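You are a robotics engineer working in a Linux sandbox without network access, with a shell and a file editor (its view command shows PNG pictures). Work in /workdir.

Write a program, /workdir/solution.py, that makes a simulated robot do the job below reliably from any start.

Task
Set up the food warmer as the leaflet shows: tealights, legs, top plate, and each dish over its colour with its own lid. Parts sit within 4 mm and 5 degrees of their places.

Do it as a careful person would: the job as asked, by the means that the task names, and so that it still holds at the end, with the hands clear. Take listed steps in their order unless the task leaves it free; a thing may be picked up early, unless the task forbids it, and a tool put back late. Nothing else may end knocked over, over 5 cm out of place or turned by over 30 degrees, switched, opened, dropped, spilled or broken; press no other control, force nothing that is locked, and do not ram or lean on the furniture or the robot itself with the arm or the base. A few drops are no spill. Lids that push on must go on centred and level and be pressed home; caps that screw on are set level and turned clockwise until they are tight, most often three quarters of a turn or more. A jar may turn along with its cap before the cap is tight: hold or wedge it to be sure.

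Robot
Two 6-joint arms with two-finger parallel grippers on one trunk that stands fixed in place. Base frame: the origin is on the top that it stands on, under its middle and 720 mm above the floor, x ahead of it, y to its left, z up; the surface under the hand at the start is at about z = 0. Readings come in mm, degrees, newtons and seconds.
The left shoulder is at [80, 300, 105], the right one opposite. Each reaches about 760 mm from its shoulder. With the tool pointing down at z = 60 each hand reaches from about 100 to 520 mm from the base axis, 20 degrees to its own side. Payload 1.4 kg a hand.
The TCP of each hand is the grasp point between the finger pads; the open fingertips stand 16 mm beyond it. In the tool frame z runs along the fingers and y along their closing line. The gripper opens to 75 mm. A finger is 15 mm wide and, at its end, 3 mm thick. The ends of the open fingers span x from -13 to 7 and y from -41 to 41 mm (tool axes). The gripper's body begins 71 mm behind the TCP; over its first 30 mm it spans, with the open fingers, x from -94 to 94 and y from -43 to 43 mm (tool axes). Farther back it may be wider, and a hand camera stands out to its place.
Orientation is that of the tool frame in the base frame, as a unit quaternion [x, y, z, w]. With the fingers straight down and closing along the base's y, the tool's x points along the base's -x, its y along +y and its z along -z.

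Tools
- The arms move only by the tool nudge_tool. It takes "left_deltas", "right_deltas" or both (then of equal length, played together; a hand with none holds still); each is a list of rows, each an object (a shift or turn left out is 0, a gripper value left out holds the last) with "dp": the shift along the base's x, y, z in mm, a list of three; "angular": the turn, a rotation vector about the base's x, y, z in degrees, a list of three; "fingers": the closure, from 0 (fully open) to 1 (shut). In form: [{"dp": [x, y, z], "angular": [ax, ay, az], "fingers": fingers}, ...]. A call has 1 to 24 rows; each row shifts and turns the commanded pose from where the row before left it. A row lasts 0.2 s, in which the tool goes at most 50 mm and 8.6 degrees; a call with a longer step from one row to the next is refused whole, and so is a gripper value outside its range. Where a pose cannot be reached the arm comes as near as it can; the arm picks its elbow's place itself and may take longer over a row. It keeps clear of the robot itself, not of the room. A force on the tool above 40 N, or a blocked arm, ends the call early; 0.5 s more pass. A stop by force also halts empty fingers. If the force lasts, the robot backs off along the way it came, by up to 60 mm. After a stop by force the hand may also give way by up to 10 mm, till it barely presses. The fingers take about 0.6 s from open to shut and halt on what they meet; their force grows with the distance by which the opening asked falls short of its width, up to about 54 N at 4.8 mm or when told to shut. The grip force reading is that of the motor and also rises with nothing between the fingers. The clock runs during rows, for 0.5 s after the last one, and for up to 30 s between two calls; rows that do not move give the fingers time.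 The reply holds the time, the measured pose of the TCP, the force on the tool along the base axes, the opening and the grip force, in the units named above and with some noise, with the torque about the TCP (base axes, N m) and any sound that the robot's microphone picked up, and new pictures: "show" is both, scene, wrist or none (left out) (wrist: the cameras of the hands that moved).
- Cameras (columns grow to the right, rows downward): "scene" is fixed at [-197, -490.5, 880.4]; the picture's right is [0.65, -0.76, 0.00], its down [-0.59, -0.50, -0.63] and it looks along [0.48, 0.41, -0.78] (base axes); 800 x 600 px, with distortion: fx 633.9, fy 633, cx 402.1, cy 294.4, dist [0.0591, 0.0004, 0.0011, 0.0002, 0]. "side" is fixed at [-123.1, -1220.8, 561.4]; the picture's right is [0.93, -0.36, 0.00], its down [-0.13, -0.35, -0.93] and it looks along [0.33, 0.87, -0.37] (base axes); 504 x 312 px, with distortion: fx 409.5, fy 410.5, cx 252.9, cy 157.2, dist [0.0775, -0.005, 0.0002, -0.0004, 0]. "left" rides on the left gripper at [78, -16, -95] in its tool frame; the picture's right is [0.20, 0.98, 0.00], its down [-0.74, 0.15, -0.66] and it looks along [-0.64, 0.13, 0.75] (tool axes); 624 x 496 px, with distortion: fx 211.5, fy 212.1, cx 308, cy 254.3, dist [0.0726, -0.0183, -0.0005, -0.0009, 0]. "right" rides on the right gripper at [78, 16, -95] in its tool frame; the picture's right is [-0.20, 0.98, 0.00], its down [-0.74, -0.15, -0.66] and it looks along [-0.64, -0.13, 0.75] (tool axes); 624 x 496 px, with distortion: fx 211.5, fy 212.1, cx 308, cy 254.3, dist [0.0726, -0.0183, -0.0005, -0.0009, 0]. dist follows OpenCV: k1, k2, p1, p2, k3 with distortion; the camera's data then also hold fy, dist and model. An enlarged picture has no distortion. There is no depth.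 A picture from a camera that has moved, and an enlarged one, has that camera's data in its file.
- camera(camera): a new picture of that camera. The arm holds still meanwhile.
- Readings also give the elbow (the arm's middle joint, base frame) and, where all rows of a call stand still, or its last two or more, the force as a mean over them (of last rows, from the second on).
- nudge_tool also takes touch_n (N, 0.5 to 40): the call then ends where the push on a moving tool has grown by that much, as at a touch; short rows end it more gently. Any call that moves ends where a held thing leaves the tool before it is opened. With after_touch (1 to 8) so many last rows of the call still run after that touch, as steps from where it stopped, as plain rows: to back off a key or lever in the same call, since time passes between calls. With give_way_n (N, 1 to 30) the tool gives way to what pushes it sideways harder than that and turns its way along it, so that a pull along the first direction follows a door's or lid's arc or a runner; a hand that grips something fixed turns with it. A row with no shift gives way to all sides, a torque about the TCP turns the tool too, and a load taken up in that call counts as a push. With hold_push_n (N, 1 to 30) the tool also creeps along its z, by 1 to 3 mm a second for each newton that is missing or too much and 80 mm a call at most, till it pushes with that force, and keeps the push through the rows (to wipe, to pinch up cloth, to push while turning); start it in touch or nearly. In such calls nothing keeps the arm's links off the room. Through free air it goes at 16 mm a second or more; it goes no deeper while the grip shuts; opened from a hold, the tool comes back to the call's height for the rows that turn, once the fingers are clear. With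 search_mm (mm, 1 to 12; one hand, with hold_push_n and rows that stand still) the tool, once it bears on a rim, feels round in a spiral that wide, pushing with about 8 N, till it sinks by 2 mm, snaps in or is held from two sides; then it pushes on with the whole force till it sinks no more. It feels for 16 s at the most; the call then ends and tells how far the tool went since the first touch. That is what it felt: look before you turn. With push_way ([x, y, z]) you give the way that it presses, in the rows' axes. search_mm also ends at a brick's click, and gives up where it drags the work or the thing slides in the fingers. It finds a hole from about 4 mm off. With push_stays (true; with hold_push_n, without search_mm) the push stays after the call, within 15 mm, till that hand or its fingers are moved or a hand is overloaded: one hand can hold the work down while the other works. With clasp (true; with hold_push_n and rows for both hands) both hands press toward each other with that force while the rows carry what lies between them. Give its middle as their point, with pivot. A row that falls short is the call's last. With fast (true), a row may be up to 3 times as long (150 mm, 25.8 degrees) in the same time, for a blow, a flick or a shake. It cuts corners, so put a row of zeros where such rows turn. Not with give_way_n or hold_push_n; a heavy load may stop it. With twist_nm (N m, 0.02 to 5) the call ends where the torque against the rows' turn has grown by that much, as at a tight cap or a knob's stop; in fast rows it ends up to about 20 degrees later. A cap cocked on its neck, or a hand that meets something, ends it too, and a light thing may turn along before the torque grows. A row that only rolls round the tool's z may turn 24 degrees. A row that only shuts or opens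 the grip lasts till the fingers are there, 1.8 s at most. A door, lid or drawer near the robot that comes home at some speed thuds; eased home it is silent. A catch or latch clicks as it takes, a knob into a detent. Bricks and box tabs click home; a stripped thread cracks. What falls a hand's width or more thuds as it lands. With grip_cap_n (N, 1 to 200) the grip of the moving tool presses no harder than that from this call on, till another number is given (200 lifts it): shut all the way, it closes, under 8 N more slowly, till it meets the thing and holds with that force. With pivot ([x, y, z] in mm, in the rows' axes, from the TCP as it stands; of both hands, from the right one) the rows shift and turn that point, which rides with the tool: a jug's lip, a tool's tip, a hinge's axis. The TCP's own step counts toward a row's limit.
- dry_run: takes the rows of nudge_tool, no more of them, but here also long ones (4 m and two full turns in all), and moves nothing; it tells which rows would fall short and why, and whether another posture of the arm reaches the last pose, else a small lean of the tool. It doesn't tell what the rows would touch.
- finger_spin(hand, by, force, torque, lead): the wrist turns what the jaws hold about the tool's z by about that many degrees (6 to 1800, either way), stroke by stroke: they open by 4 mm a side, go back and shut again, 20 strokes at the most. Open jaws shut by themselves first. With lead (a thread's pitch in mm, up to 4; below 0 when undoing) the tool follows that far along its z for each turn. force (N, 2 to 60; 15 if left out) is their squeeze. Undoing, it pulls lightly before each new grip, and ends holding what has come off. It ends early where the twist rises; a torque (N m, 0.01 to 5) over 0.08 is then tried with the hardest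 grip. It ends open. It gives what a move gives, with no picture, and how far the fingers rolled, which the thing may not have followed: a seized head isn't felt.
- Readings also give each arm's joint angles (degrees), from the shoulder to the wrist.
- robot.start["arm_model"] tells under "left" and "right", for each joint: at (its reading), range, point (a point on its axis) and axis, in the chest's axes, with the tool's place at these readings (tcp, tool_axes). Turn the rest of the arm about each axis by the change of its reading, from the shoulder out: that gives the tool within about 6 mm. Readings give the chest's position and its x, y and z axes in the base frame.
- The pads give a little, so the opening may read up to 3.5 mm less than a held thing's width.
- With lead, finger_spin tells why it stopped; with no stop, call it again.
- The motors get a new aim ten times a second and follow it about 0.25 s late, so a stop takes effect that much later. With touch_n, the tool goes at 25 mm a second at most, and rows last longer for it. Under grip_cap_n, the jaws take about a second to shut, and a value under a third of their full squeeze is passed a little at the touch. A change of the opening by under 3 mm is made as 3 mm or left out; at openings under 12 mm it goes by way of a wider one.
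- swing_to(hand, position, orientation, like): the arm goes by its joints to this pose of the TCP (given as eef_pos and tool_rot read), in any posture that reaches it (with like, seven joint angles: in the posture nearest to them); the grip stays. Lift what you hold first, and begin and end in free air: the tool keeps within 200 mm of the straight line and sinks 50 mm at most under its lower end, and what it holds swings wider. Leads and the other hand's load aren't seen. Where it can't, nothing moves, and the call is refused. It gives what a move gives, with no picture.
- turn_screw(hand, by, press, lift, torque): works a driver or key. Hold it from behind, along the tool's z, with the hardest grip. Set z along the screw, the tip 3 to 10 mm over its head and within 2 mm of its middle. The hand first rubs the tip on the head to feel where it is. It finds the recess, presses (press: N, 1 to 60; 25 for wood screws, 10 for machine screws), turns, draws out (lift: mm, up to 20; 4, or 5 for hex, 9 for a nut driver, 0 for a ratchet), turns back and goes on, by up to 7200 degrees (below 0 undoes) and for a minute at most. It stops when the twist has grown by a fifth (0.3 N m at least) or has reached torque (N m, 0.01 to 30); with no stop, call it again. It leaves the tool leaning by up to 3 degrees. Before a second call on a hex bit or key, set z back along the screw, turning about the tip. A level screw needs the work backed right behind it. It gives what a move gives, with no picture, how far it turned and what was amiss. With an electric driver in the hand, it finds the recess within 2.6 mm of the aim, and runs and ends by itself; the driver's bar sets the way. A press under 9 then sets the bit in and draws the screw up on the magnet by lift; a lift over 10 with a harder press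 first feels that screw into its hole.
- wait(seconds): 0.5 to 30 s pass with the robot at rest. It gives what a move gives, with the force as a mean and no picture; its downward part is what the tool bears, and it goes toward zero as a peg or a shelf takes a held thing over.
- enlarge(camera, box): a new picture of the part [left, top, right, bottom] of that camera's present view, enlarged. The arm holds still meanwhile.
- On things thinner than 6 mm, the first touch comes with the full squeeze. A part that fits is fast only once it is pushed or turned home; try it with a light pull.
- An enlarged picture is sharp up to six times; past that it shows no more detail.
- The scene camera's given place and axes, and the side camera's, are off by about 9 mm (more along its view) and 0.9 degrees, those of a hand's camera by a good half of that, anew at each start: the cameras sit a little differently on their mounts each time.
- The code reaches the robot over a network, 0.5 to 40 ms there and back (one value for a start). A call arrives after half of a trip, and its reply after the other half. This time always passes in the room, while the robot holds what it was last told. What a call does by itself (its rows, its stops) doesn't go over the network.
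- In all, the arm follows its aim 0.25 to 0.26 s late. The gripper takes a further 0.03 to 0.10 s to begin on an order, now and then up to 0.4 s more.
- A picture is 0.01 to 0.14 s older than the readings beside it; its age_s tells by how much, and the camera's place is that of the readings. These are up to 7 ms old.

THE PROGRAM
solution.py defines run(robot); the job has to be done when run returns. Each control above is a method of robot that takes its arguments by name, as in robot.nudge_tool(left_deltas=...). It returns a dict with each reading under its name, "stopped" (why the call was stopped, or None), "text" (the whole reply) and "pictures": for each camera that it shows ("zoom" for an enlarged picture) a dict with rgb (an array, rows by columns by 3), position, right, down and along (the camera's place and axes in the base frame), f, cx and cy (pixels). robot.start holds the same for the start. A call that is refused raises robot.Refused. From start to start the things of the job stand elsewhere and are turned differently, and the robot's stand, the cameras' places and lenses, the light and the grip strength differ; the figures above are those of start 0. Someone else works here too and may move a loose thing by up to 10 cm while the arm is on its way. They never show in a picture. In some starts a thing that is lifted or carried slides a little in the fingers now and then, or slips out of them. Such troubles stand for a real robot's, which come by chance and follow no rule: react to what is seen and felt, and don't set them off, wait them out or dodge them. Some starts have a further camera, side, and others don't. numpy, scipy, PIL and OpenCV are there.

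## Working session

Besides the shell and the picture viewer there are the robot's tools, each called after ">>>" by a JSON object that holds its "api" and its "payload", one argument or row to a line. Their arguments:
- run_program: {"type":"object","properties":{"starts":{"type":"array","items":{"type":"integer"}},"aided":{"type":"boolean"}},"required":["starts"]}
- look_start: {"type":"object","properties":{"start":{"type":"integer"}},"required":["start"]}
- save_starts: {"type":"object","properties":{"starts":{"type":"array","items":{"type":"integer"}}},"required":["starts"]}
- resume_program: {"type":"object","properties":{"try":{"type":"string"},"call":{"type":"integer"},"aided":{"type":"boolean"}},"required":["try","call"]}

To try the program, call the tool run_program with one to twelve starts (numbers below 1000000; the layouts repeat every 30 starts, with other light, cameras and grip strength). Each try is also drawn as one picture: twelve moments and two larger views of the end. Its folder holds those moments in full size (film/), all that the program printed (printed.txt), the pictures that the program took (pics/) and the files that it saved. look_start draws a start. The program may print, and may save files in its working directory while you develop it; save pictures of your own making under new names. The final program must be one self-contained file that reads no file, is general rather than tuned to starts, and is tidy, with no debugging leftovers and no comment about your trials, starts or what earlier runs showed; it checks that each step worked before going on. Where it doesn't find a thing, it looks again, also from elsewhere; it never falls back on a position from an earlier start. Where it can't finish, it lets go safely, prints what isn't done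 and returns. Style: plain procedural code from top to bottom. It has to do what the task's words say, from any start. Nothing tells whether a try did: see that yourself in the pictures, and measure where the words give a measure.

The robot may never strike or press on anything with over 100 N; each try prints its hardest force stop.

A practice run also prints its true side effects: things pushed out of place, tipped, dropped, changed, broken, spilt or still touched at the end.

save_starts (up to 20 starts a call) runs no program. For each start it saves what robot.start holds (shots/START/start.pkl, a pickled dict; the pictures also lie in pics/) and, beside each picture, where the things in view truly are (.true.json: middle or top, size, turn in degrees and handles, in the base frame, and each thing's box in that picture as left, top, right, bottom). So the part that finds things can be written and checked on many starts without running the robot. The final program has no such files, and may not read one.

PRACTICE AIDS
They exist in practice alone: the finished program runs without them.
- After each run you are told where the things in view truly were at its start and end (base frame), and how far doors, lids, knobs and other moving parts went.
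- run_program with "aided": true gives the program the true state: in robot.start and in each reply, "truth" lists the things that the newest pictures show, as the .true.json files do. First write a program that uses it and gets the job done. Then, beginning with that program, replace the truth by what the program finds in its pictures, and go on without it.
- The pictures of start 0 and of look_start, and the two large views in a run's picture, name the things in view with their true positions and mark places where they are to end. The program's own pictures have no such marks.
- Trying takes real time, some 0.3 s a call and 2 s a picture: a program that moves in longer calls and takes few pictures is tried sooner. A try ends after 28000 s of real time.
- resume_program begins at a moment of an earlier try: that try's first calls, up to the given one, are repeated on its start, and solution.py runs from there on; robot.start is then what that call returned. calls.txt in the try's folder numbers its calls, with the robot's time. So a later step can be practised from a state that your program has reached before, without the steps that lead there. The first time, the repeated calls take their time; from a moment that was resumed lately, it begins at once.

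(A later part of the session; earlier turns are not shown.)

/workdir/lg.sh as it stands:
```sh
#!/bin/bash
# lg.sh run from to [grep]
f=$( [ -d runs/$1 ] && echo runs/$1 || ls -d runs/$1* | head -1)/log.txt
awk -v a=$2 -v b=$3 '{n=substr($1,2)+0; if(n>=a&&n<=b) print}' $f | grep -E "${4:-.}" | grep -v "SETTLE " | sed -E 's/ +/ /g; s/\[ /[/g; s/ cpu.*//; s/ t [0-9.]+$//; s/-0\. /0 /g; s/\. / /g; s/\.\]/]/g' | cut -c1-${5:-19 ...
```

View /workdir/tmp/c.png

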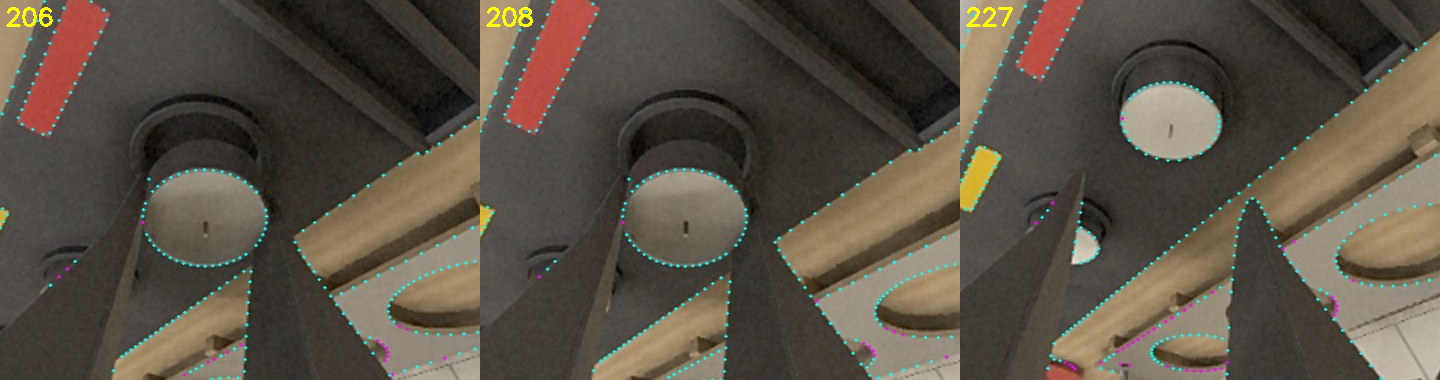

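```bash
cd /workdir && grep -n "!!!!\|MOVE_ON\|PICK\|PUT_DOWN\|LET_GO\|LAY_DOWN\|SEARCH\|FOUND\|INSTALLED" runs/025_start52/log.txt | cut -c1-170 | sed -n 18,90p
```

```text
283:[165] INSTALLED tealight 3
284:[165] MOVE_ON tealight 1
285:[165] PICK tealight 1 left at [377.9 319.   29.5] lean 0 roll 87
307:[179] PUT_DOWN tealight 1 seat [242.2 -97.2  21.9] yaw -0.8 tilt 0.0
335:[201] LET_GO tealight 1 [241.5 -95.7  29.5] yaw -66.8 tilt 11.5 left at [240.4 -90.7  50.5] lean 11 roll -2
343:[204] INSTALLED tealight 1
344:[204] MOVE_ON leg 1
345:[204] PICK leg 1 left at [447.  208.3  58. ] lean 0 roll -77
368:[216] PUT_DOWN leg 1 spot [224.6  55.6   8. ] yaw 90.0 tilt 0.0
400:[233] LET_GO leg 1 [224.   55.9   8.8] yaw 90.0 tilt 0.7 left at [224.6  57.3  57.8] lean 2 roll -34
406:[236] MOVE_ON leg 1
407:[236] PICK leg 1 right at [224.2  55.7  58. ] lean 0 roll 24
432:[250] PUT_DOWN leg 1 seat [ 238.5 -352.9   21.9] yaw -0.8 tilt 0.0
533:[310] LET_GO leg 1 [ 239.1 -353.7   28.2] yaw -0.4 tilt 0.5 right at [ 240.8 -352.1   87.1] lean 4 roll 17
543:[313] INSTALLED leg 1
544:[313] MOVE_ON leg 2
545:[313] PICK leg 2 left at [448.9 331.1  58. ] lean 0 roll 85
569:[326] PUT_DOWN leg 2 spot [224.6  55.6   8. ] yaw 90.0 tilt 0.0
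602:[344] LET_GO leg 2 [225.4  54.7   9.7] yaw -89.9 tilt 0.4 left at [226.5  56.3  58.2] lean 1 roll -34
608:[347] MOVE_ON leg 2
609:[347] PICK leg 2 right at [225.6  54.4  58. ] lean 0 roll 25
633:[360] PUT_DOWN leg 2 seat [243.2 -36.8  21.9] yaw -0.7 tilt 0.0
664:[374] LET_GO leg 2 [242.9 -37.4  21.9] yaw 179.1 tilt 0.5 right at [243.2 -37.4  72.6] lean 1 roll -56
672:[377] INSTALLED leg 2
673:[377] MOVE_ON plate
674:[377] PICK plate left at [408.4 -25.3  56.1] lean 24 roll 47; right at [ 403.6 -369.2   56.6] lean 8 roll 11
711:[397] PUT_DOWN plate seat [ 240.8 -195.1   96.9] yaw -0.8 tilt 0.0
724:[402] !!!! Setback: something is in the hand's way.
725:[402] PUT_DOWN plate spot [ 405.8 -197.1   20. ] yaw -0.8 tilt 0.0
786:[429] LET_GO plate [ 405.  -197.3   20.1] yaw -0.9 tilt 0.4 left at [408.  -24.3  57.1] lean 23 roll 47; right at [ 402.2 -368.3   55.2] lean 8 roll 10
794:[433] MOVE_ON leg 1
795:[433] SEARCH ['leg 1', 'leg 2']
810:[455]    FOUND? leg 1 True [242.8 -36.9  22.1] yaw -1.1 tilt 0.3 TRUE [240.0, -32.0] foot 22.0 yaw 90.0 tilt 0
811:[455]    FOUND? leg 2 True [242.6 -37.   22.1] yaw 178.9 tilt 0.4 TRUE [240.0, -32.0] foot 22.0 yaw 90.0 tilt 0
812:[455] MOVE_ON leg 1
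813:[455] PICK leg 1 right at [242.8 -36.9  72.1] lean 0 roll -56
837:[467] LAY_DOWN leg 1
843:[472] LET_GO leg 1 [247.8 -37.2  30.5] yaw -0.8 tilt 9.5 right at [241.8 -36.9  89.3] lean 1 roll -57
851:[475] !!!! Setback: the leg 1 slid in the fingers and has been put back.
852:[475] MOVE_ON leg 1
853:[475] PICK leg 1 right at [239.5 -35.6  79.7] lean 10 roll -55
866:[479] !!!! Setback: the leg 1 has been moved.
867:[479] MOVE_ON leg 1
868:[479] PICK leg 1 right at [243.  -36.4  71.6] lean 4 roll -56
889:[488] PUT_DOWN leg 1 seat [ 238.7 -352.6   21.9] yaw -0.8 tilt 0.0
903:[494] !!!! Setback: something is in the hand's way.
904:[494] PUT_DOWN leg 1 spot [224.6  55.6   8. ] yaw 90.0 tilt 0.0
942:[513] LET_GO leg 1 [225.   55.2  11.9] yaw 89.8 tilt 0.3 right at [224.1  59.6  58.3] lean 2 roll 24
952:[516] MOVE_ON leg 1
953:[516] SEARCH ['base', 'leg 2']
981:[559]    FOUND? base True [ 241.2 -195.     7.5] yaw -0.8 tilt 0.4 TRUE [241.0, -190.0] foot 8.0 yaw -90.0 tilt 0
982:[559]    FOUND? leg 2 False [242.8 -37.1  22.1] yaw 178.9 tilt 0.4 TRUE [221.0, 60.0] foot 8.0 yaw -180.0 tilt 0
983:[559] MOVE_ON leg 1
984:[559] PICK leg 1 right at [225.   55.4  58. ] lean 0 roll 24
995:[564] !!!! Setback: something has been moved near the leg 1.
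996:[564] MOVE_ON leg 1
997:[564] SEARCH ['leg 2']
1025:[607]    FOUND? leg 2 True [ 241.3 -346.6   29.2] yaw -180.0 tilt 8.4 TRUE [239.0, -348.0] foot 22.0 yaw -89.0 tilt 8
1026:[607] MOVE_ON leg 1
1027:[607] PICK leg 1 left at [225.4  55.4  58. ] lean 0 roll -35
1052:[621] PUT_DOWN leg 1 spot [224.6  55.6   8. ] yaw 90.0 tilt 0.0
1079:[633] LET_GO leg 1 [224.7  56.8   8.2] yaw 90.2 tilt 0.1 left at [225.4  57.   58.5] lean 1 roll -34
1085:[636] MOVE_ON leg 1
1086:[636] !!!! Setback: no hand can get at the leg 1.
1087:[636] MOVE_ON leg 1
1088:[636] !!!! Setback: no hand can get at the leg 1.
1089:[636] !!!! Setback: giving up on the leg 1.
1095:[638] !!!! Not in place: plate, red dish, yellow dish, green dish, red lid, yellow lid, green lid, leg 1, leg 2
```

```bash
cd /workdir && ./lg.sh 025_start52 243 313 '.' 185 | grep -v "locate cam"
```

```text
[243] look leg 1 [225.1 55.2 8 ] yaw 90.0 tilt 0.0 change [0.9 -0.5 0 0 0 0.3] TRUE [221.0, 60.0] foot 8.0 yaw 1.0 tilt 0
[244] .r n2 cmd [-0.4 1.1 -3.5 0.2 -0.2 0.4] got [-1.6 1.9 -1.6 0.2 -0.3 0.5] at [212.2 69.8 119.1] F [0 1.8 1 ] op 31.8 g 0.0
[245] .r n2 cmd [2.1 0.7 0 0 0 0 ] got [1 0.3 0.2 0.2 -0.2 0 ] at [213.2 70.1 119.3] F [-0.8 -0.8 -0.2] op 31.8 g 0.0
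[245] settled [1.1 0.4 0.7 0.3 0.1 0 ]
[246] .r n11 cmd [1.3 0.7 -59.2 0.3 0.1 0 ] got [0.6 1.8 -57 0.3 0 0.2] at [213.8 71.9 62.3] F [1 0.6 0.3] op 31.8 g 0.1
[247] .r n2 cmd [0.6 -1.1 -2.2 0 0 0 ] got [1.1 -1.4 -3.2 -0.1 0.1 0 ] at [214.9 70.5 59.1] F [0.2 1.1 1.3] op 31.8 g 0.0
[247] settled [-0.4 0.3 1 0.1 0 -0.1]
[248] .r n3 cmd [0 0 0 0 0 0] got [0.1 -0.2 -0.6 0.1 -0.1 0.1] at [215 70.3 58.5] F [-0.4 0 0.1] op 13.4 g 31.0
[249] .r n5 cmd [0.1 -0.3 19.4 0.1 -0.1 0.1] got [0.5 -0.7 16.5 -0.1 0.1 0 ] at [215.5 69.6 75 ] F [0.4 -0.9 -1.8] op 13.4 g 31.1
[250] refit leg 1 slack 0.7/1.6 support 0.65 change [0.2 -0.3 0.3 0 1 -0.1]
[250] refit leg 1 slack 2.0/1.8 support 0.18 change [0.2 -1.6 1 -1.7 0.6 1 ]
[250] refit leg 1 slack 3.0/2.3 support 0.65 change [-0.4 -0.8 1.4 0.3 1.2 -0.2]
[250] refit leg 1 slack 7.0/4.5 support 0.63 change [-0.3 -1.5 1.6 0 1.1 -0.3]
[250] look leg 1 [225.6 54.8 24.8] yaw 90.0 tilt 1.0 change [0 0.3 0.3 0 0.9 0 ] TRUE [223.0, 60.0] foot 25.0 yaw 1.0 tilt 0
[250] PUT_DOWN leg 1 seat [238.5 -352.9 21.9] yaw -0.8 tilt 0.0
[251] .r n24 cmd [101.1 -293 50.9 -0.8 0 -56.5] got [102.8 -292.3 54.6 -0.7 -0.1 -56.5] at [318.3 -222.7 129.6] F [-0.8 0.8 -1.3] op 13.4 g 30.9
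[252] .r n15 cmd [-73.5 -123.8 -8.2 -0.5 0.1 -34.4] got [-73.1 -124.5 -7.1 -0.5 0.1 -34.5] at [245.2 -347.2 122.5] F [0.8 -0.5 0 ] op 13.4 g 31.5
[253] refit leg 1 slack 0.7/1.6 support 0.10 change [0.3 0 -0.1 -0.2 -1 -0.2]
[253] refit leg 1 slack 2.0/2.9 support 0.71 change [0.8 -0.7 -0.7 -0.6 -1.7 -0.5]
[253] refit leg 1 slack 3.0/5.2 support 0.34 change [-2.8 -0.7 -2.6 -1.7 1.2 2 ]
[253] refit leg 1 slack 7.0/14.4 support 0.74 change [8.3 -0.5 -5.8 -1.6 -7.4 1.3]
[253] look base [241 -195 7.9] yaw -0.7 tilt 0.1 change [0.3 0 0 0 0 0.1] TRUE [241.0, -190.0] foot 8.0 yaw -90.0 tilt 0
[253] look leg 1 [243.1 -352 65 ] yaw -1.5 tilt 2.0 change [1.9 1.4 -8.2 -0.1 -2 -0.6] TRUE [244.0, -346.0] foot 64.0 yaw -90.0 tilt 5
[254] .r n6 cmd [-1.8 -1 -25.5 -0.1 2 0.8] got [-4.2 -1.3 -24.7 -0.1 1.9 0.6] at [241 -348.5 97.8] F [-0.6 0 0 ] op 13.4 g 30.9
[255] .r n2 cmd [2.3 0.3 0 0 0 0 ] got [0.3 0.1 -1.2 0.1 0.2 0 ] at [241.3 -348.4 96.6] F [-0.7 -0.3 -0.5] op 13.4 g 30.7
[256] .r n2 cmd [2.2 0.1 0 0 0 0 ] got [2.4 0.8 -1.2 0 0 0 ] at [243.7 -347.6 95.4] F [-1.1 -0.4 -1.2] op 13.4 g 30.9
[256] settled [-0.3 -0.6 1.6 0 -0.1 0.2]
[257] refit leg 1 slack 0.7/1.8 support 0.67 change [0 -0.3 0.1 -0.2 0 -0.1]
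[257] refit leg 1 slack 2.0/3.4 support 0.54 change [-2.6 -0.3 3.9 0.4 3.6 0.9]
[257] refit leg 1 slack 3.0/5.9 support 0.62 change [0.2 -0.3 0.9 -0.4 -0.4 0.1]
[257] refit leg 1 slack 7.0/16.9 support 0.59 change [2.4 -0.1 2.3 -0.6 -2 0.8]
[257] look base [241 -194.8 7.9] yaw -0.7 tilt 0.1 change [0 0.2 0 0 0 0 ] TRUE [241.0, -190.0] foot 8.0 yaw -90.0 tilt 0
[257] look leg 1 [239.6 -353.2 38.3] yaw -1.2 tilt 0.2 change [0.3 -0.8 0 -0.2 -0.1 -0.3] TRUE [242.0, -347.0] foot 39.0 yaw -90.0 tilt 2
[258] .r n2 cmd [-0.5 0.2 -2.4 0.2 0 0.5] got [1 -0.7 -1.1 0 -0.1 0.3] at [244.7 -348.3 94.3] F [-0.6 0.7 -0.7] op 13.4 g 30.7
[259] .r n2 cmd [-1.6 1.1 -1.3 0 0 0 ] got [-0.5 1.5 -0.6 0 0 0.2] at [244.2 -346.8 93.7] F [0.6 -0.3 -0.3] op 13.4 g 31.2
[260] .r n2 cmd [-1.1 -0.3 0 0 0 0 ] got [-0.6 -0.2 -0.7 0 0 -0.1] at [243.6 -347 93 ] F [1.3 -0.5 -1.6] op 13.4 g 30.6
[260] settled [-0.4 -0.3 0 0.2 0.1 0.1]
[261] .r n2 cmd [-0.3 -0.2 -2 0 0 0 ] got [-0.9 -0.5 -1.7 0 0 0 ] at [242.7 -347.5 91.3] F [1.2 -1 -0.4] op 13.4 g 30.8
[262] .r n2 cmd [0.3 0.1 -2 0 0 0 ] got [1 0.2 -2.7 0 -0.1 0.1] at [243.7 -347.3 88.6] F [0 -0.4 -0.7] op 13.4 g 30.5
[263] .r n2 cmd [0 0 -2 0 0 0] got [-0.2 0.3 -1.1 0 0 0 ] at [243.5 -347 87.5] F [0.6 0.2 0.4] op 13.4 g 30.5
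[264] .r n2 cmd [0 0 -2 0 0 0] got [0.5 -0.6 -1.2 -0.1 -0.2 0 ] at [244 -347.6 86.3] F [0.8 -0.2 1 ] op 13.4 g 30.6
[265] .r n2 cmd [0 0 -2 0 0 0] got [0.2 -0.1 -0.2 0 0 0 ] at [244.2 -347.7 86.1] F [1.2 0.3 2.2] op 13.4 g 30.6
[266] .r n2 cmd [0 0 -2 0 0 0] got [0.1 0 -0.1 0 0 0 ] at [244.3 -347.7 86 ] F [0.4 -0.2 5.8] op 13.4 g 31.1
[267] .r n2 cmd [0 0 -2 0 0 0] got [-0.3 -0.2 -0.6 0 0.1 0.1] at [244 -347.9 85.4] F [0.8 -0.7 6.2] op 13.4 g 30.6
[268] .r n2 cmd [0 0 -2 0 0 0] got [-0.3 0.1 -0.4 -0.1 -0.5 0 ] at [243.7 -347.8 85 ] F [0.2 -0.8 7 ] op 13.4 g 30.8
[269] .r n3 cmd [0 0 6 0 0 0] got [-0.6 0.4 0.3 0 0.1 0.1] at [243.1 -347.4 85.3] F [0.5 0.3 2.5] op 13.4 g 30.7
[270] .r n4 cmd [-0.5 -0.2 14 0.2 0.1 0.1] got [-1.4 -0.3 10 0.2 0.7 -0.1] at [241.7 -347.7 95.3] F [1.1 0.5 -1.5] op 13.4 g 30.8
[271] refit leg 1 slack 0.7/1.8 support 0.65 change [0.5 -0.5 0 -0.3 -0.7 -0.1]
[271] refit leg 1 slack 2.0/3.4 support 0.55 change [-3.1 -1.2 3.3 -0.5 3.4 1 ]
[271] refit leg 1 slack 3.0/5.9 support 0.61 change [1.6 -0.6 1 -0.7 -1.8 0.4]
[271] refit leg 1 slack 7.0/16.9 support 0.62 change [6.3 -0.4 2.2 -0.8 -4.6 1.2]
[271] look base [241.1 -194.9 7.9] yaw -0.7 tilt 0.1 change [0 0 0 0 0 -0] TRUE [241.0, -190.0] foot 8.0 yaw -90.0 tilt 0
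[271] look leg 1 [238.6 -353.3 37.9] yaw -0.5 tilt 0.9 change [1 0 -0.3 -0.3 -0.8 0 ] TRUE [241.0, -347.0] foot 38.0 yaw -89.0 tilt 4
[272] .r n2 cmd [3.4 -0.1 -2.2 0.5 0.7 -0.2] got [3.4 0.8 -0.6 0.3 0.3 0 ] at [245.1 -346.9 94.7] F [-0.8 0.7 -1.3] op 13.4 g 31.3
[273] .r n2 cmd [-0.4 -0.7 -1.5 0 0 0 ] got [0.2 -0.8 -0.1 0 -0.1 -0.1] at [245.3 -347.7 94.6] F [-0.2 1 -0.3] op 13.4 g 30.5
[274] .r n2 cmd [-0.7 0.1 -1.4 0 0 0 ] got [-0.8 0 -1.9 0 0.1 0 ] at [244.5 -347.7 92.7] F [0.5 0.2 0 ] op 13.4 g 30.7
[274] settled [0.6 -0.1 0.5 0.1 0.4 -0.1]
[275] .r n2 cmd [0.4 0 -2 0 0 0 ] got [0.5 -0.1 -1.4 0 -0.1 0 ] at [245 -347.8 91.3] F [0.7 0.3 0.2] op 13.4 g 30.6
[276] .r n2 cmd [0.1 0 -2 0 0 0 ] got [0.4 -0.1 -2.6 0 0 0 ] at [245.4 -347.9 88.7] F [1.7 -0.3 1 ] op 13.4 g 30.8
[277] .r n2 cmd [0 0 -2 0 0 0] got [-0.1 0 -2.4 -0.1 0.1 0 ] at [245.3 -347.9 86.3] F [0 1.1 0.2] op 13.4 g 30.8
[278] .r n2 cmd [0 0 -2 0 0 0] got [0.3 -0.2 -0.1 0 -0.1 0 ] at [245.6 -348.1 86.2] F [0.2 0.9 2.1] op 13.4 g 30.7
[279] .r n2 cmd [0 0 -2 0 0 0] got [0.2 -0.1 -0.2 0 0 0 ] at [245.8 -348.2 86 ] F [0.2 1.3 3 ] op 13.4 g 31.0
[280] .r n2 cmd [0 0 -2 0 0 0] got [0.2 0.3 -0.4 0 -0.1 0.1] at [246 -347.9 85.6] F [0.5 -0.5 4.6] op 13.4 g 30.8
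[281] .r n2 cmd [0 0 -2 0 0 0] got [-0.1 0.3 -0.5 0 0.1 0.1] at [245.9 -347.6 85.1] F [1.5 -1.2 7.2] op 13.4 g 30.8
[282] .r n2 cmd [0 0 -2 0 0 0] got [-0.7 -0.5 -0.3 -0.1 -0.1 0 ] at [245.2 -348.1 84.8] F [1.1 -0.3 8.5] op 13.4 g 31.2
[283] .r n4 cmd [0 0 6.1 0 0 0 ] got [-0.3 -0.2 0.3 0 0.1 0 ] at [244.9 -348.3 85.1] F [0.6 -0.6 1.9] op 13.4 g 31.4
[284] .r n4 cmd [-2.1 -0.1 14.3 0.1 0.4 -0.1] got [-2.7 0.1 9.5 0.4 0.8 -0.5] at [242.2 -348.2 94.6] F [-0.4 -0.7 -0.6] op 13.4 g 30.9
[285] refit leg 1 slack 0.7/1.8 support 0.70 change [0.4 -0.3 0 -0.2 -0.7 0 ]
[285] refit leg 1 slack 2.0/3.4 support 0.61 change [-1.5 -1.9 4 -0.3 2.3 -0.3]
[285] refit leg 1 slack 3.0/5.9 support 0.61 change [1 -0.5 0.5 -0.5 -1.2 0.3]
[285] refit leg 1 slack 7.0/16.9 support 0.63 change [3.7 -0.6 2.9 -1.2 -3.6 1 ]
[285] look base [241.1 -194.8 7.9] yaw -0.7 tilt 0.1 change [0 0.1 0 0 0 0 ] TRUE [241.0, -190.0] foot 8.0 yaw -90.0 tilt 0
[285] look leg 1 [238.5 -353.6 37.3] yaw -0.9 tilt 0.5 change [0.5 -0.5 -0.1 -0.2 -0.8 0 ] TRUE [242.0, -348.0] foot 37.0 yaw -89.0 tilt 3
[286] .r n2 cmd [-1.2 0.7 -1.5 0.1 0.4 0.2] got [-0.3 0.5 -0.1 0.3 0 0 ] at [241.9 -347.7 94.5] F [-0.5 1.2 -1.9] op 13.4 g 30.8
[287] .r n2 cmd [-1.3 -0.1 -1.3 0 0 0 ] got [-0.8 0 -0.8 0 0.1 0 ] at [241.1 -347.7 93.7] F [1 0.2 0.3] op 13.4 g 30.3
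[287] settled [-0.1 0.2 -0.5 -0.2 0.3 0.2]
[288] .r n2 cmd [-0.1 0.1 -2 0 0 0 ] got [-0.7 -0.2 -1.9 0 0.1 0 ] at [240.4 -347.9 91.8] F [1.4 0.1 0.4] op 13.4 g 31.0
[289] .r n2 cmd [0.4 0.3 -2 0 0 0 ] got [1.2 0.4 -2.5 -0.1 0 0.1] at [241.6 -347.5 89.3] F [0.1 0.6 -0.2] op 13.4 g 30.0
[290] .r n2 cmd [0 0 -2 0 0 0] got [0.7 -0.8 -1 0.1 -0.1 -0.1] at [242.3 -348.3 88.3] F [2.2 0.3 0.1] op 13.4 g 30.9
[291] .r n2 cmd [0 0 -2 0 0 0] got [0.5 0.4 -1.5 0 0.1 0 ] at [242.8 -347.9 86.8] F [-1.5 0.9 0.1] op 13.4 g 30.6
[292] .r n2 cmd [0 0 -2 0 0 0] got [0.4 0 -1.3 -0.1 -0.1 0.2] at [243.2 -347.9 85.5] F [-0.5 0 2.4] op 13.4 g 30.7
[293] .r n2 cmd [0 0 -2 0 0 0] got [0.1 -0.1 -0.2 0 -0.2 0 ] at [243.3 -348 85.3] F [1 -0.2 3.4] op 13.4 g 31.3
[294] .r n2 cmd [0 0 -2 0 0 0] got [0.4 0.3 -0.2 0 0 0.1] at [243.7 -347.7 85.1] F [0.8 -1 4.5] op 13.4 g 30.6
[295] .r n2 cmd [0 0 -2 0 0 0] got [-1.1 -0.4 -0.7 -0.1 0 0 ] at [242.6 -348.1 84.4] F [1.7 -0.9 6 ] op 13.4 g 30.9
[296] .r n2 cmd [0 0 -2 0 0 0] got [-0.3 -0.1 -0.5 0 0 0 ] at [242.3 -348.2 83.9] F [1.2 -1.1 7.4] op 13.4 g 31.6
[297] .r n4 cmd [0 0 6.2 0 0 0 ] got [-0.8 0 0.2 0 0.2 -0.1] at [241.5 -348.2 84.1] F [-0.5 -1.3 1.2] op 13.4 g 30.7
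[298] .r n4 cmd [1.7 -0.1 15.2 -0.2 0.3 0.2] got [0.2 1.3 11.4 0.1 0.5 0.1] at [241.7 -346.9 95.5] F [-0.6 -1.4 -0.6] op 13.4 g 31.1
[299] refit leg 1 slack 0.7/1.8 support 0.70 change [0.9 -0.2 -0.2 -0.1 -1.4 -0.1]
[299] refit leg 1 slack 2.0/3.4 support 0.72 change [-0.8 -2.1 3.6 -0.6 1.4 -0.1]
[299] refit leg 1 slack 3.0/5.9 support 0.63 change [2.7 -0.4 0.1 -0.3 -2.6 0.3]
[299] refit leg 1 slack 7.0/16.9 support 0.66 change [4.8 -1 2.5 -1.4 -4.5 0.9]
[299] look base [241.1 -194.7 7.9] yaw -0.7 tilt 0.1 change [0 0.1 0 0 0 0 ] TRUE [241.0, -190.0] foot 8.0 yaw -90.0 tilt 0
[299] look leg 1 [238.7 -352.5 38.3] yaw -0.8 tilt 1.3 change [1.2 -0.4 -0.1 -0.1 -1.5 -0.3] TRUE [241.0, -347.0] foot 37.0 yaw -89.0 tilt 5
[300] .r n2 cmd [1.8 0 -2.6 -0.1 1.3 0.1] got [2.3 0.4 -2.3 -0.2 1.4 0.1] at [244 -346.5 93.2] F [-0.6 -0.3 -0.9] op 13.4 g 30.7
[300] settled [-0.5 -0.4 -0.3 0.2 0 0 ]
[301] .r n2 cmd [-0.4 -0.3 -2 0 0 0 ] got [0.9 0.1 -0.4 0 -0.3 0 ] at [244.9 -346.4 92.8] F [-0.3 0.4 0.2] op 13.4 g 31.2
[302] .r n2 cmd [-1 -0.3 -2 0 0 0 ] got [-1.6 -0.5 -2 0 0.3 0 ] at [243.3 -346.9 90.8] F [0.4 -0.5 0.4] op 13.4 g 30.6
[303] .r n2 cmd [0 0 -2 0 0 0] got [0.9 -0.2 -1.7 0 -0.1 0 ] at [244.2 -347.1 89.1] F [0.1 0.5 -0.4] op 13.4 g 30.9
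[304] .r n2 cmd [0 0 -2 0 0 0] got [-0.4 0.2 -1.6 -0.1 0 0.1] at [243.8 -346.9 87.5] F [-1.1 0.1 -0.3] op 13.4 g 30.6
[305] .r n2 cmd [0 0 -2 0 0 0] got [0 -0.4 -1.6 0 0 0 ] at [243.8 -347.3 85.9] F [-0.1 0.7 -0.5] op 13.4 g 31.0
[306] .r n2 cmd [0 0 -2 0 0 0] got [0 -0.6 -0.5 -0.1 -0.2 0 ] at [243.8 -347.9 85.4] F [1.9 0.2 2.4] op 13.4 g 30.7
[307] .r n2 cmd [0 0 -2 0 0 0] got [0.3 0.3 -0.3 0 -0.1 0.1] at [244.1 -347.6 85.1] F [1 -0.6 4.6] op 13.4 g 31.0
[308] .r n2 cmd [0 0 -2 0 0 0] got [0.1 -0.1 -0.2 -0.1 -0.1 0 ] at [244.2 -347.7 84.9] F [1.5 -0.1 5.5] op 13.4 g 30.3
[309] .r n2 cmd [0 0 -2 0 0 0] got [0.2 -0.4 -0.2 0 0 -0.1] at [244.4 -348.1 84.7] F [2.2 -0.4 7.5] op 13.4 g 30.7
[310] .r n4 cmd [0 0 7.5 0 0 0 ] got [-1.2 0.6 0.5 0.1 0.3 0.1] at [243.2 -347.5 85.2] F [1.4 0.3 -0.2] op 13.4 g 30.7
[310] LET_GO leg 1 [239.1 -353.7 28.2] yaw -0.4 tilt 0.5 right at [240.8 -352.1 87.1] lean 4 roll 17
[311] .r n3 cmd [0 0 0 0 0 0] got [0 0.5 0.3 0 0.1 0 ] at [243.2 -347 85.5] F [0 -0.7 0.1] op 32.5 g 0.0
[312] .r n9 cmd [0.3 0.1 47.8 -0.2 -0.1 0.2] got [0 0.3 45.9 0 0.2 0 ] at [243.2 -346.7 131.4] F [-1 -0.9 -0.7] op 32.5 g 0.1
[313] refit leg 1 slack 0.7/1.0 support 0.79 change [-0.7 0 -0.2 -0.1 -2.6 0 ]
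[313] refit leg 1 slack 2.5/3.0 support 0.77 change [-1.1 -0.3 -0.3 -0.3 -2.3 -0.1]
[313] refit leg 1 slack 8.0/8.0 support 0.91 change [2.8 1.8 6.7 0.4 -6 0.5]
[313] look base [241.2 -194.6 7.9] yaw -0.7 tilt 0.1 change [0.2 0.1 0 0 0 0 ] TRUE [241.0, -190.0] foot 8.0 yaw -90.0 tilt 0
[313] look leg 1 [238.4 -353.7 21.7] yaw -0.5 tilt 2.6 change [-0.7 0 -0.2 -0.1 -2.6 0 ] TRUE [241.0, -348.0] foot 22.0 yaw -89.0 tilt 8
[313] seated? leg 1 True [1.5 0 0.2]
[313] INSTALLED leg 1
[313] MOVE_ON leg 2
[313] PICK leg 2 left at [448.9 331.1 58 ] lean 0 roll 85
```

```bash
cd /workdir && ls runs/025_start52/ov | tr '\n' ' ' | cut -c1-900; sed -n '/^def leg_shape/,/^$/p;/kind == "leg"/,+6p;/kind == "base"/,+12p' src/1_models.py
```

```text
0028_left.jpg 0034_left.jpg 0036_left.jpg 0038_left.jpg 0050_left.jpg 0057_right.jpg 0065_right.jpg 0068_right.jpg 0070_right.jpg 0082_right.jpg 0088_left.jpg 0098_left.jpg 0101_left.jpg 0105_left.jpg 0126_left.jpg 0133_right.jpg 0139_right.jpg 0141_right.jpg 0144_right.jpg 0165_right.jpg 0172_left.jpg 0179_left.jpg 0182_left.jpg 0204_left.jpg 0209_left.jpg 0216_left.jpg 0219_left.jpg 0221_left.jpg 0236_left.jpg 0243_right.jpg 0250_right.jpg 0253_right.jpg 0257_right.jpg 0271_right.jpg 0285_right.jpg 0299_right.jpg 0313_right.jpg 0319_left.jpg 0326_left.jpg 0329_left.jpg 0331_left.jpg 0347_left.jpg 0354_right.jpg 0360_right.jpg 0362_right.jpg 0365_right.jpg 0377_right.jpg 0386_left.jpg 0387_right.jpg 0396_left.jpg 0397_right.jpg 0399_left.jpg 0400_right.jpg 0404_left.jpg 0405_right.jpg 0410_left.jpg 0411_right.jpg 0432_left.jpg 0433_right.jpg 0459_right.jpg 0467_right.jpg 0475_right.jpg 
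    if kind == "base":
        marks = [sheet(rectangle(MARK_X - 5, MARK_X + 5, y - 25, y + 25, BASE_TOP + 0.3), [], paint)
                 for y, paint in zip(BAYS, colour or ())]
        slots = [box(-50, 50, y - 11.5, y + 11.5, BASE_TOP, 26, "black") for y in SLOTS]
        return mesh(box(-59.5, 59.5, -179.6, 179.6, 0, BASE_TOP, "black"), *marks, *slots)
    if kind == "plate":
        top = PLATE_THICKNESS + 0.2
        holes = [circle(39, top, (0, y)) for y in BAYS]
        holes += [circle(4.4, top, (x, y), 8) for x in (-36, 36) for y in SLOTS]
        handles = [box(x0, x1, y - 4.5, y + 4.5, z0, z1, "unknown") for y in HANDLES
                   for x0, x1, z0, z1 in ((-33, 33, 30, 40), (-33, -24, 4, 29), (24, 33, 4, 29))]
        return mesh(sheet(rectangle(-56, 56, -180, 180, top), holes, "steel"), *handles)
    if kind == "dish":
```

```bash
cd /workdir && python3 crops.py 025_start52 300,180,940,780 3 250 253 257 285 299 313; sed -n 150,203p src/1_models.py
```

```text
            "edges": np.array(list(beside)), "beside": np.array([(pair[0], pair[-1]) for pair in beside.values()]),
            "middle": middle, "radius": norm(points - middle, axis=1).max()}


# ---------------------------------------------------------------------------------------------------- the kit
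# A part's own frame has its origin under its middle. Board, base and plate are long along y, a leg along x.

BOARD_TOP = 8.0
BOARD_HALF = (165, 460)
BASE_TOP = 14.0
BAYS = (98, 0, -98)
SLOTS = (158, -158)
MARK_X = -50
LEG_HEIGHT = 75.0
PLATE_THICKNESS = 4.0
PLATE_RAILS = 12.0
HANDLES = (172, -172)
HANDLE_HEIGHT = 35.0
DISH_UNDER_RIM = 34.0
DISH_HEIGHT = 38.0
LID_SKIRT = 8.0
LEAFLET_LEAN = 24.0


def shape_of(kind, colour=None):
    """The mesh of a part. For the base, colour lists the marks of its bays."""
    if kind == "board":
        return mesh(box(-164.7, 164.7, -459.6, 459.6, -BOARD_TOP, 0, "wood"))
    if kind == "base":
        marks = [sheet(rectangle(MARK_X - 5, MARK_X + 5, y - 25, y + 25, BASE_TOP + 0.3), [], paint)
                 for y, paint in zip(BAYS, colour or ())]
        slots = [box(-50, 50, y - 11.5, y + 11.5, BASE_TOP, 26, "black") for y in SLOTS]
        return mesh(box(-59.5, 59.5, -179.6, 179.6, 0, BASE_TOP, "black"), *marks, *slots)
    if kind == "plate":
        top = PLATE_THICKNESS + 0.2
        holes = [circle(39, top, (0, y)) for y in BAYS]
        holes += [circle(4.4, top, (x, y), 8) for x in (-36, 36) for y in SLOTS]
        handles = [box(x0, x1, y - 4.5, y + 4.5, z0, z1, "unknown") for y in HANDLES
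                   for x0, x1, z0, z1 in ((-33, 33, 30, 40), (-33, -24, 4, 29), (24, 33, 4, 29))]
        return mesh(sheet(rectangle(-56, 56, -180, 180, top), holes, "steel"), *handles)
    if kind == "dish":
        profile = [(0, 0), (32.5, 0), (37.5, 34), (45.9, 34), (45.9, 38), (34.8, 38.3), (30, 3), (0, 3)]
        return mesh(lathe(profile, ["foil", "foil", colour, colour, colour, "glaze", "glaze"]))
    if kind == "lid":
        profile = [(0, 0), (32, 0), (33, 8), (41.8, 8), (41.8, 10.4), (24, 16), (5, 19), (5, 30), (10.5, 32.5),
                   (10.5, 39.5), (7, 42), (0, 42)]
        return mesh(lathe(profile, [colour] * 6 + ["foil"] + ["black"] * 4, n=32))
    if kind == "tealight":
        return mesh(lathe([(0, 0), (19, 0), (18.5, 16.5), (0, 16.5)], ["foil", "foil", "wax"], n=24))
    pins = [lathe([(3.3, LEG_HEIGHT), (3.3, 87.5), (1.5, 89.6), (0, 89.6)], "brass", (x, 0), 8) for x in (-36, 36)]
    return mesh(box(-45, 45, -7, 7, 0, LEG_HEIGHT + 0.2, "walnut"), *pins)


# The room that a part takes, as upright blocks: x, y, half length, half width, rounding, bottom, top.
```

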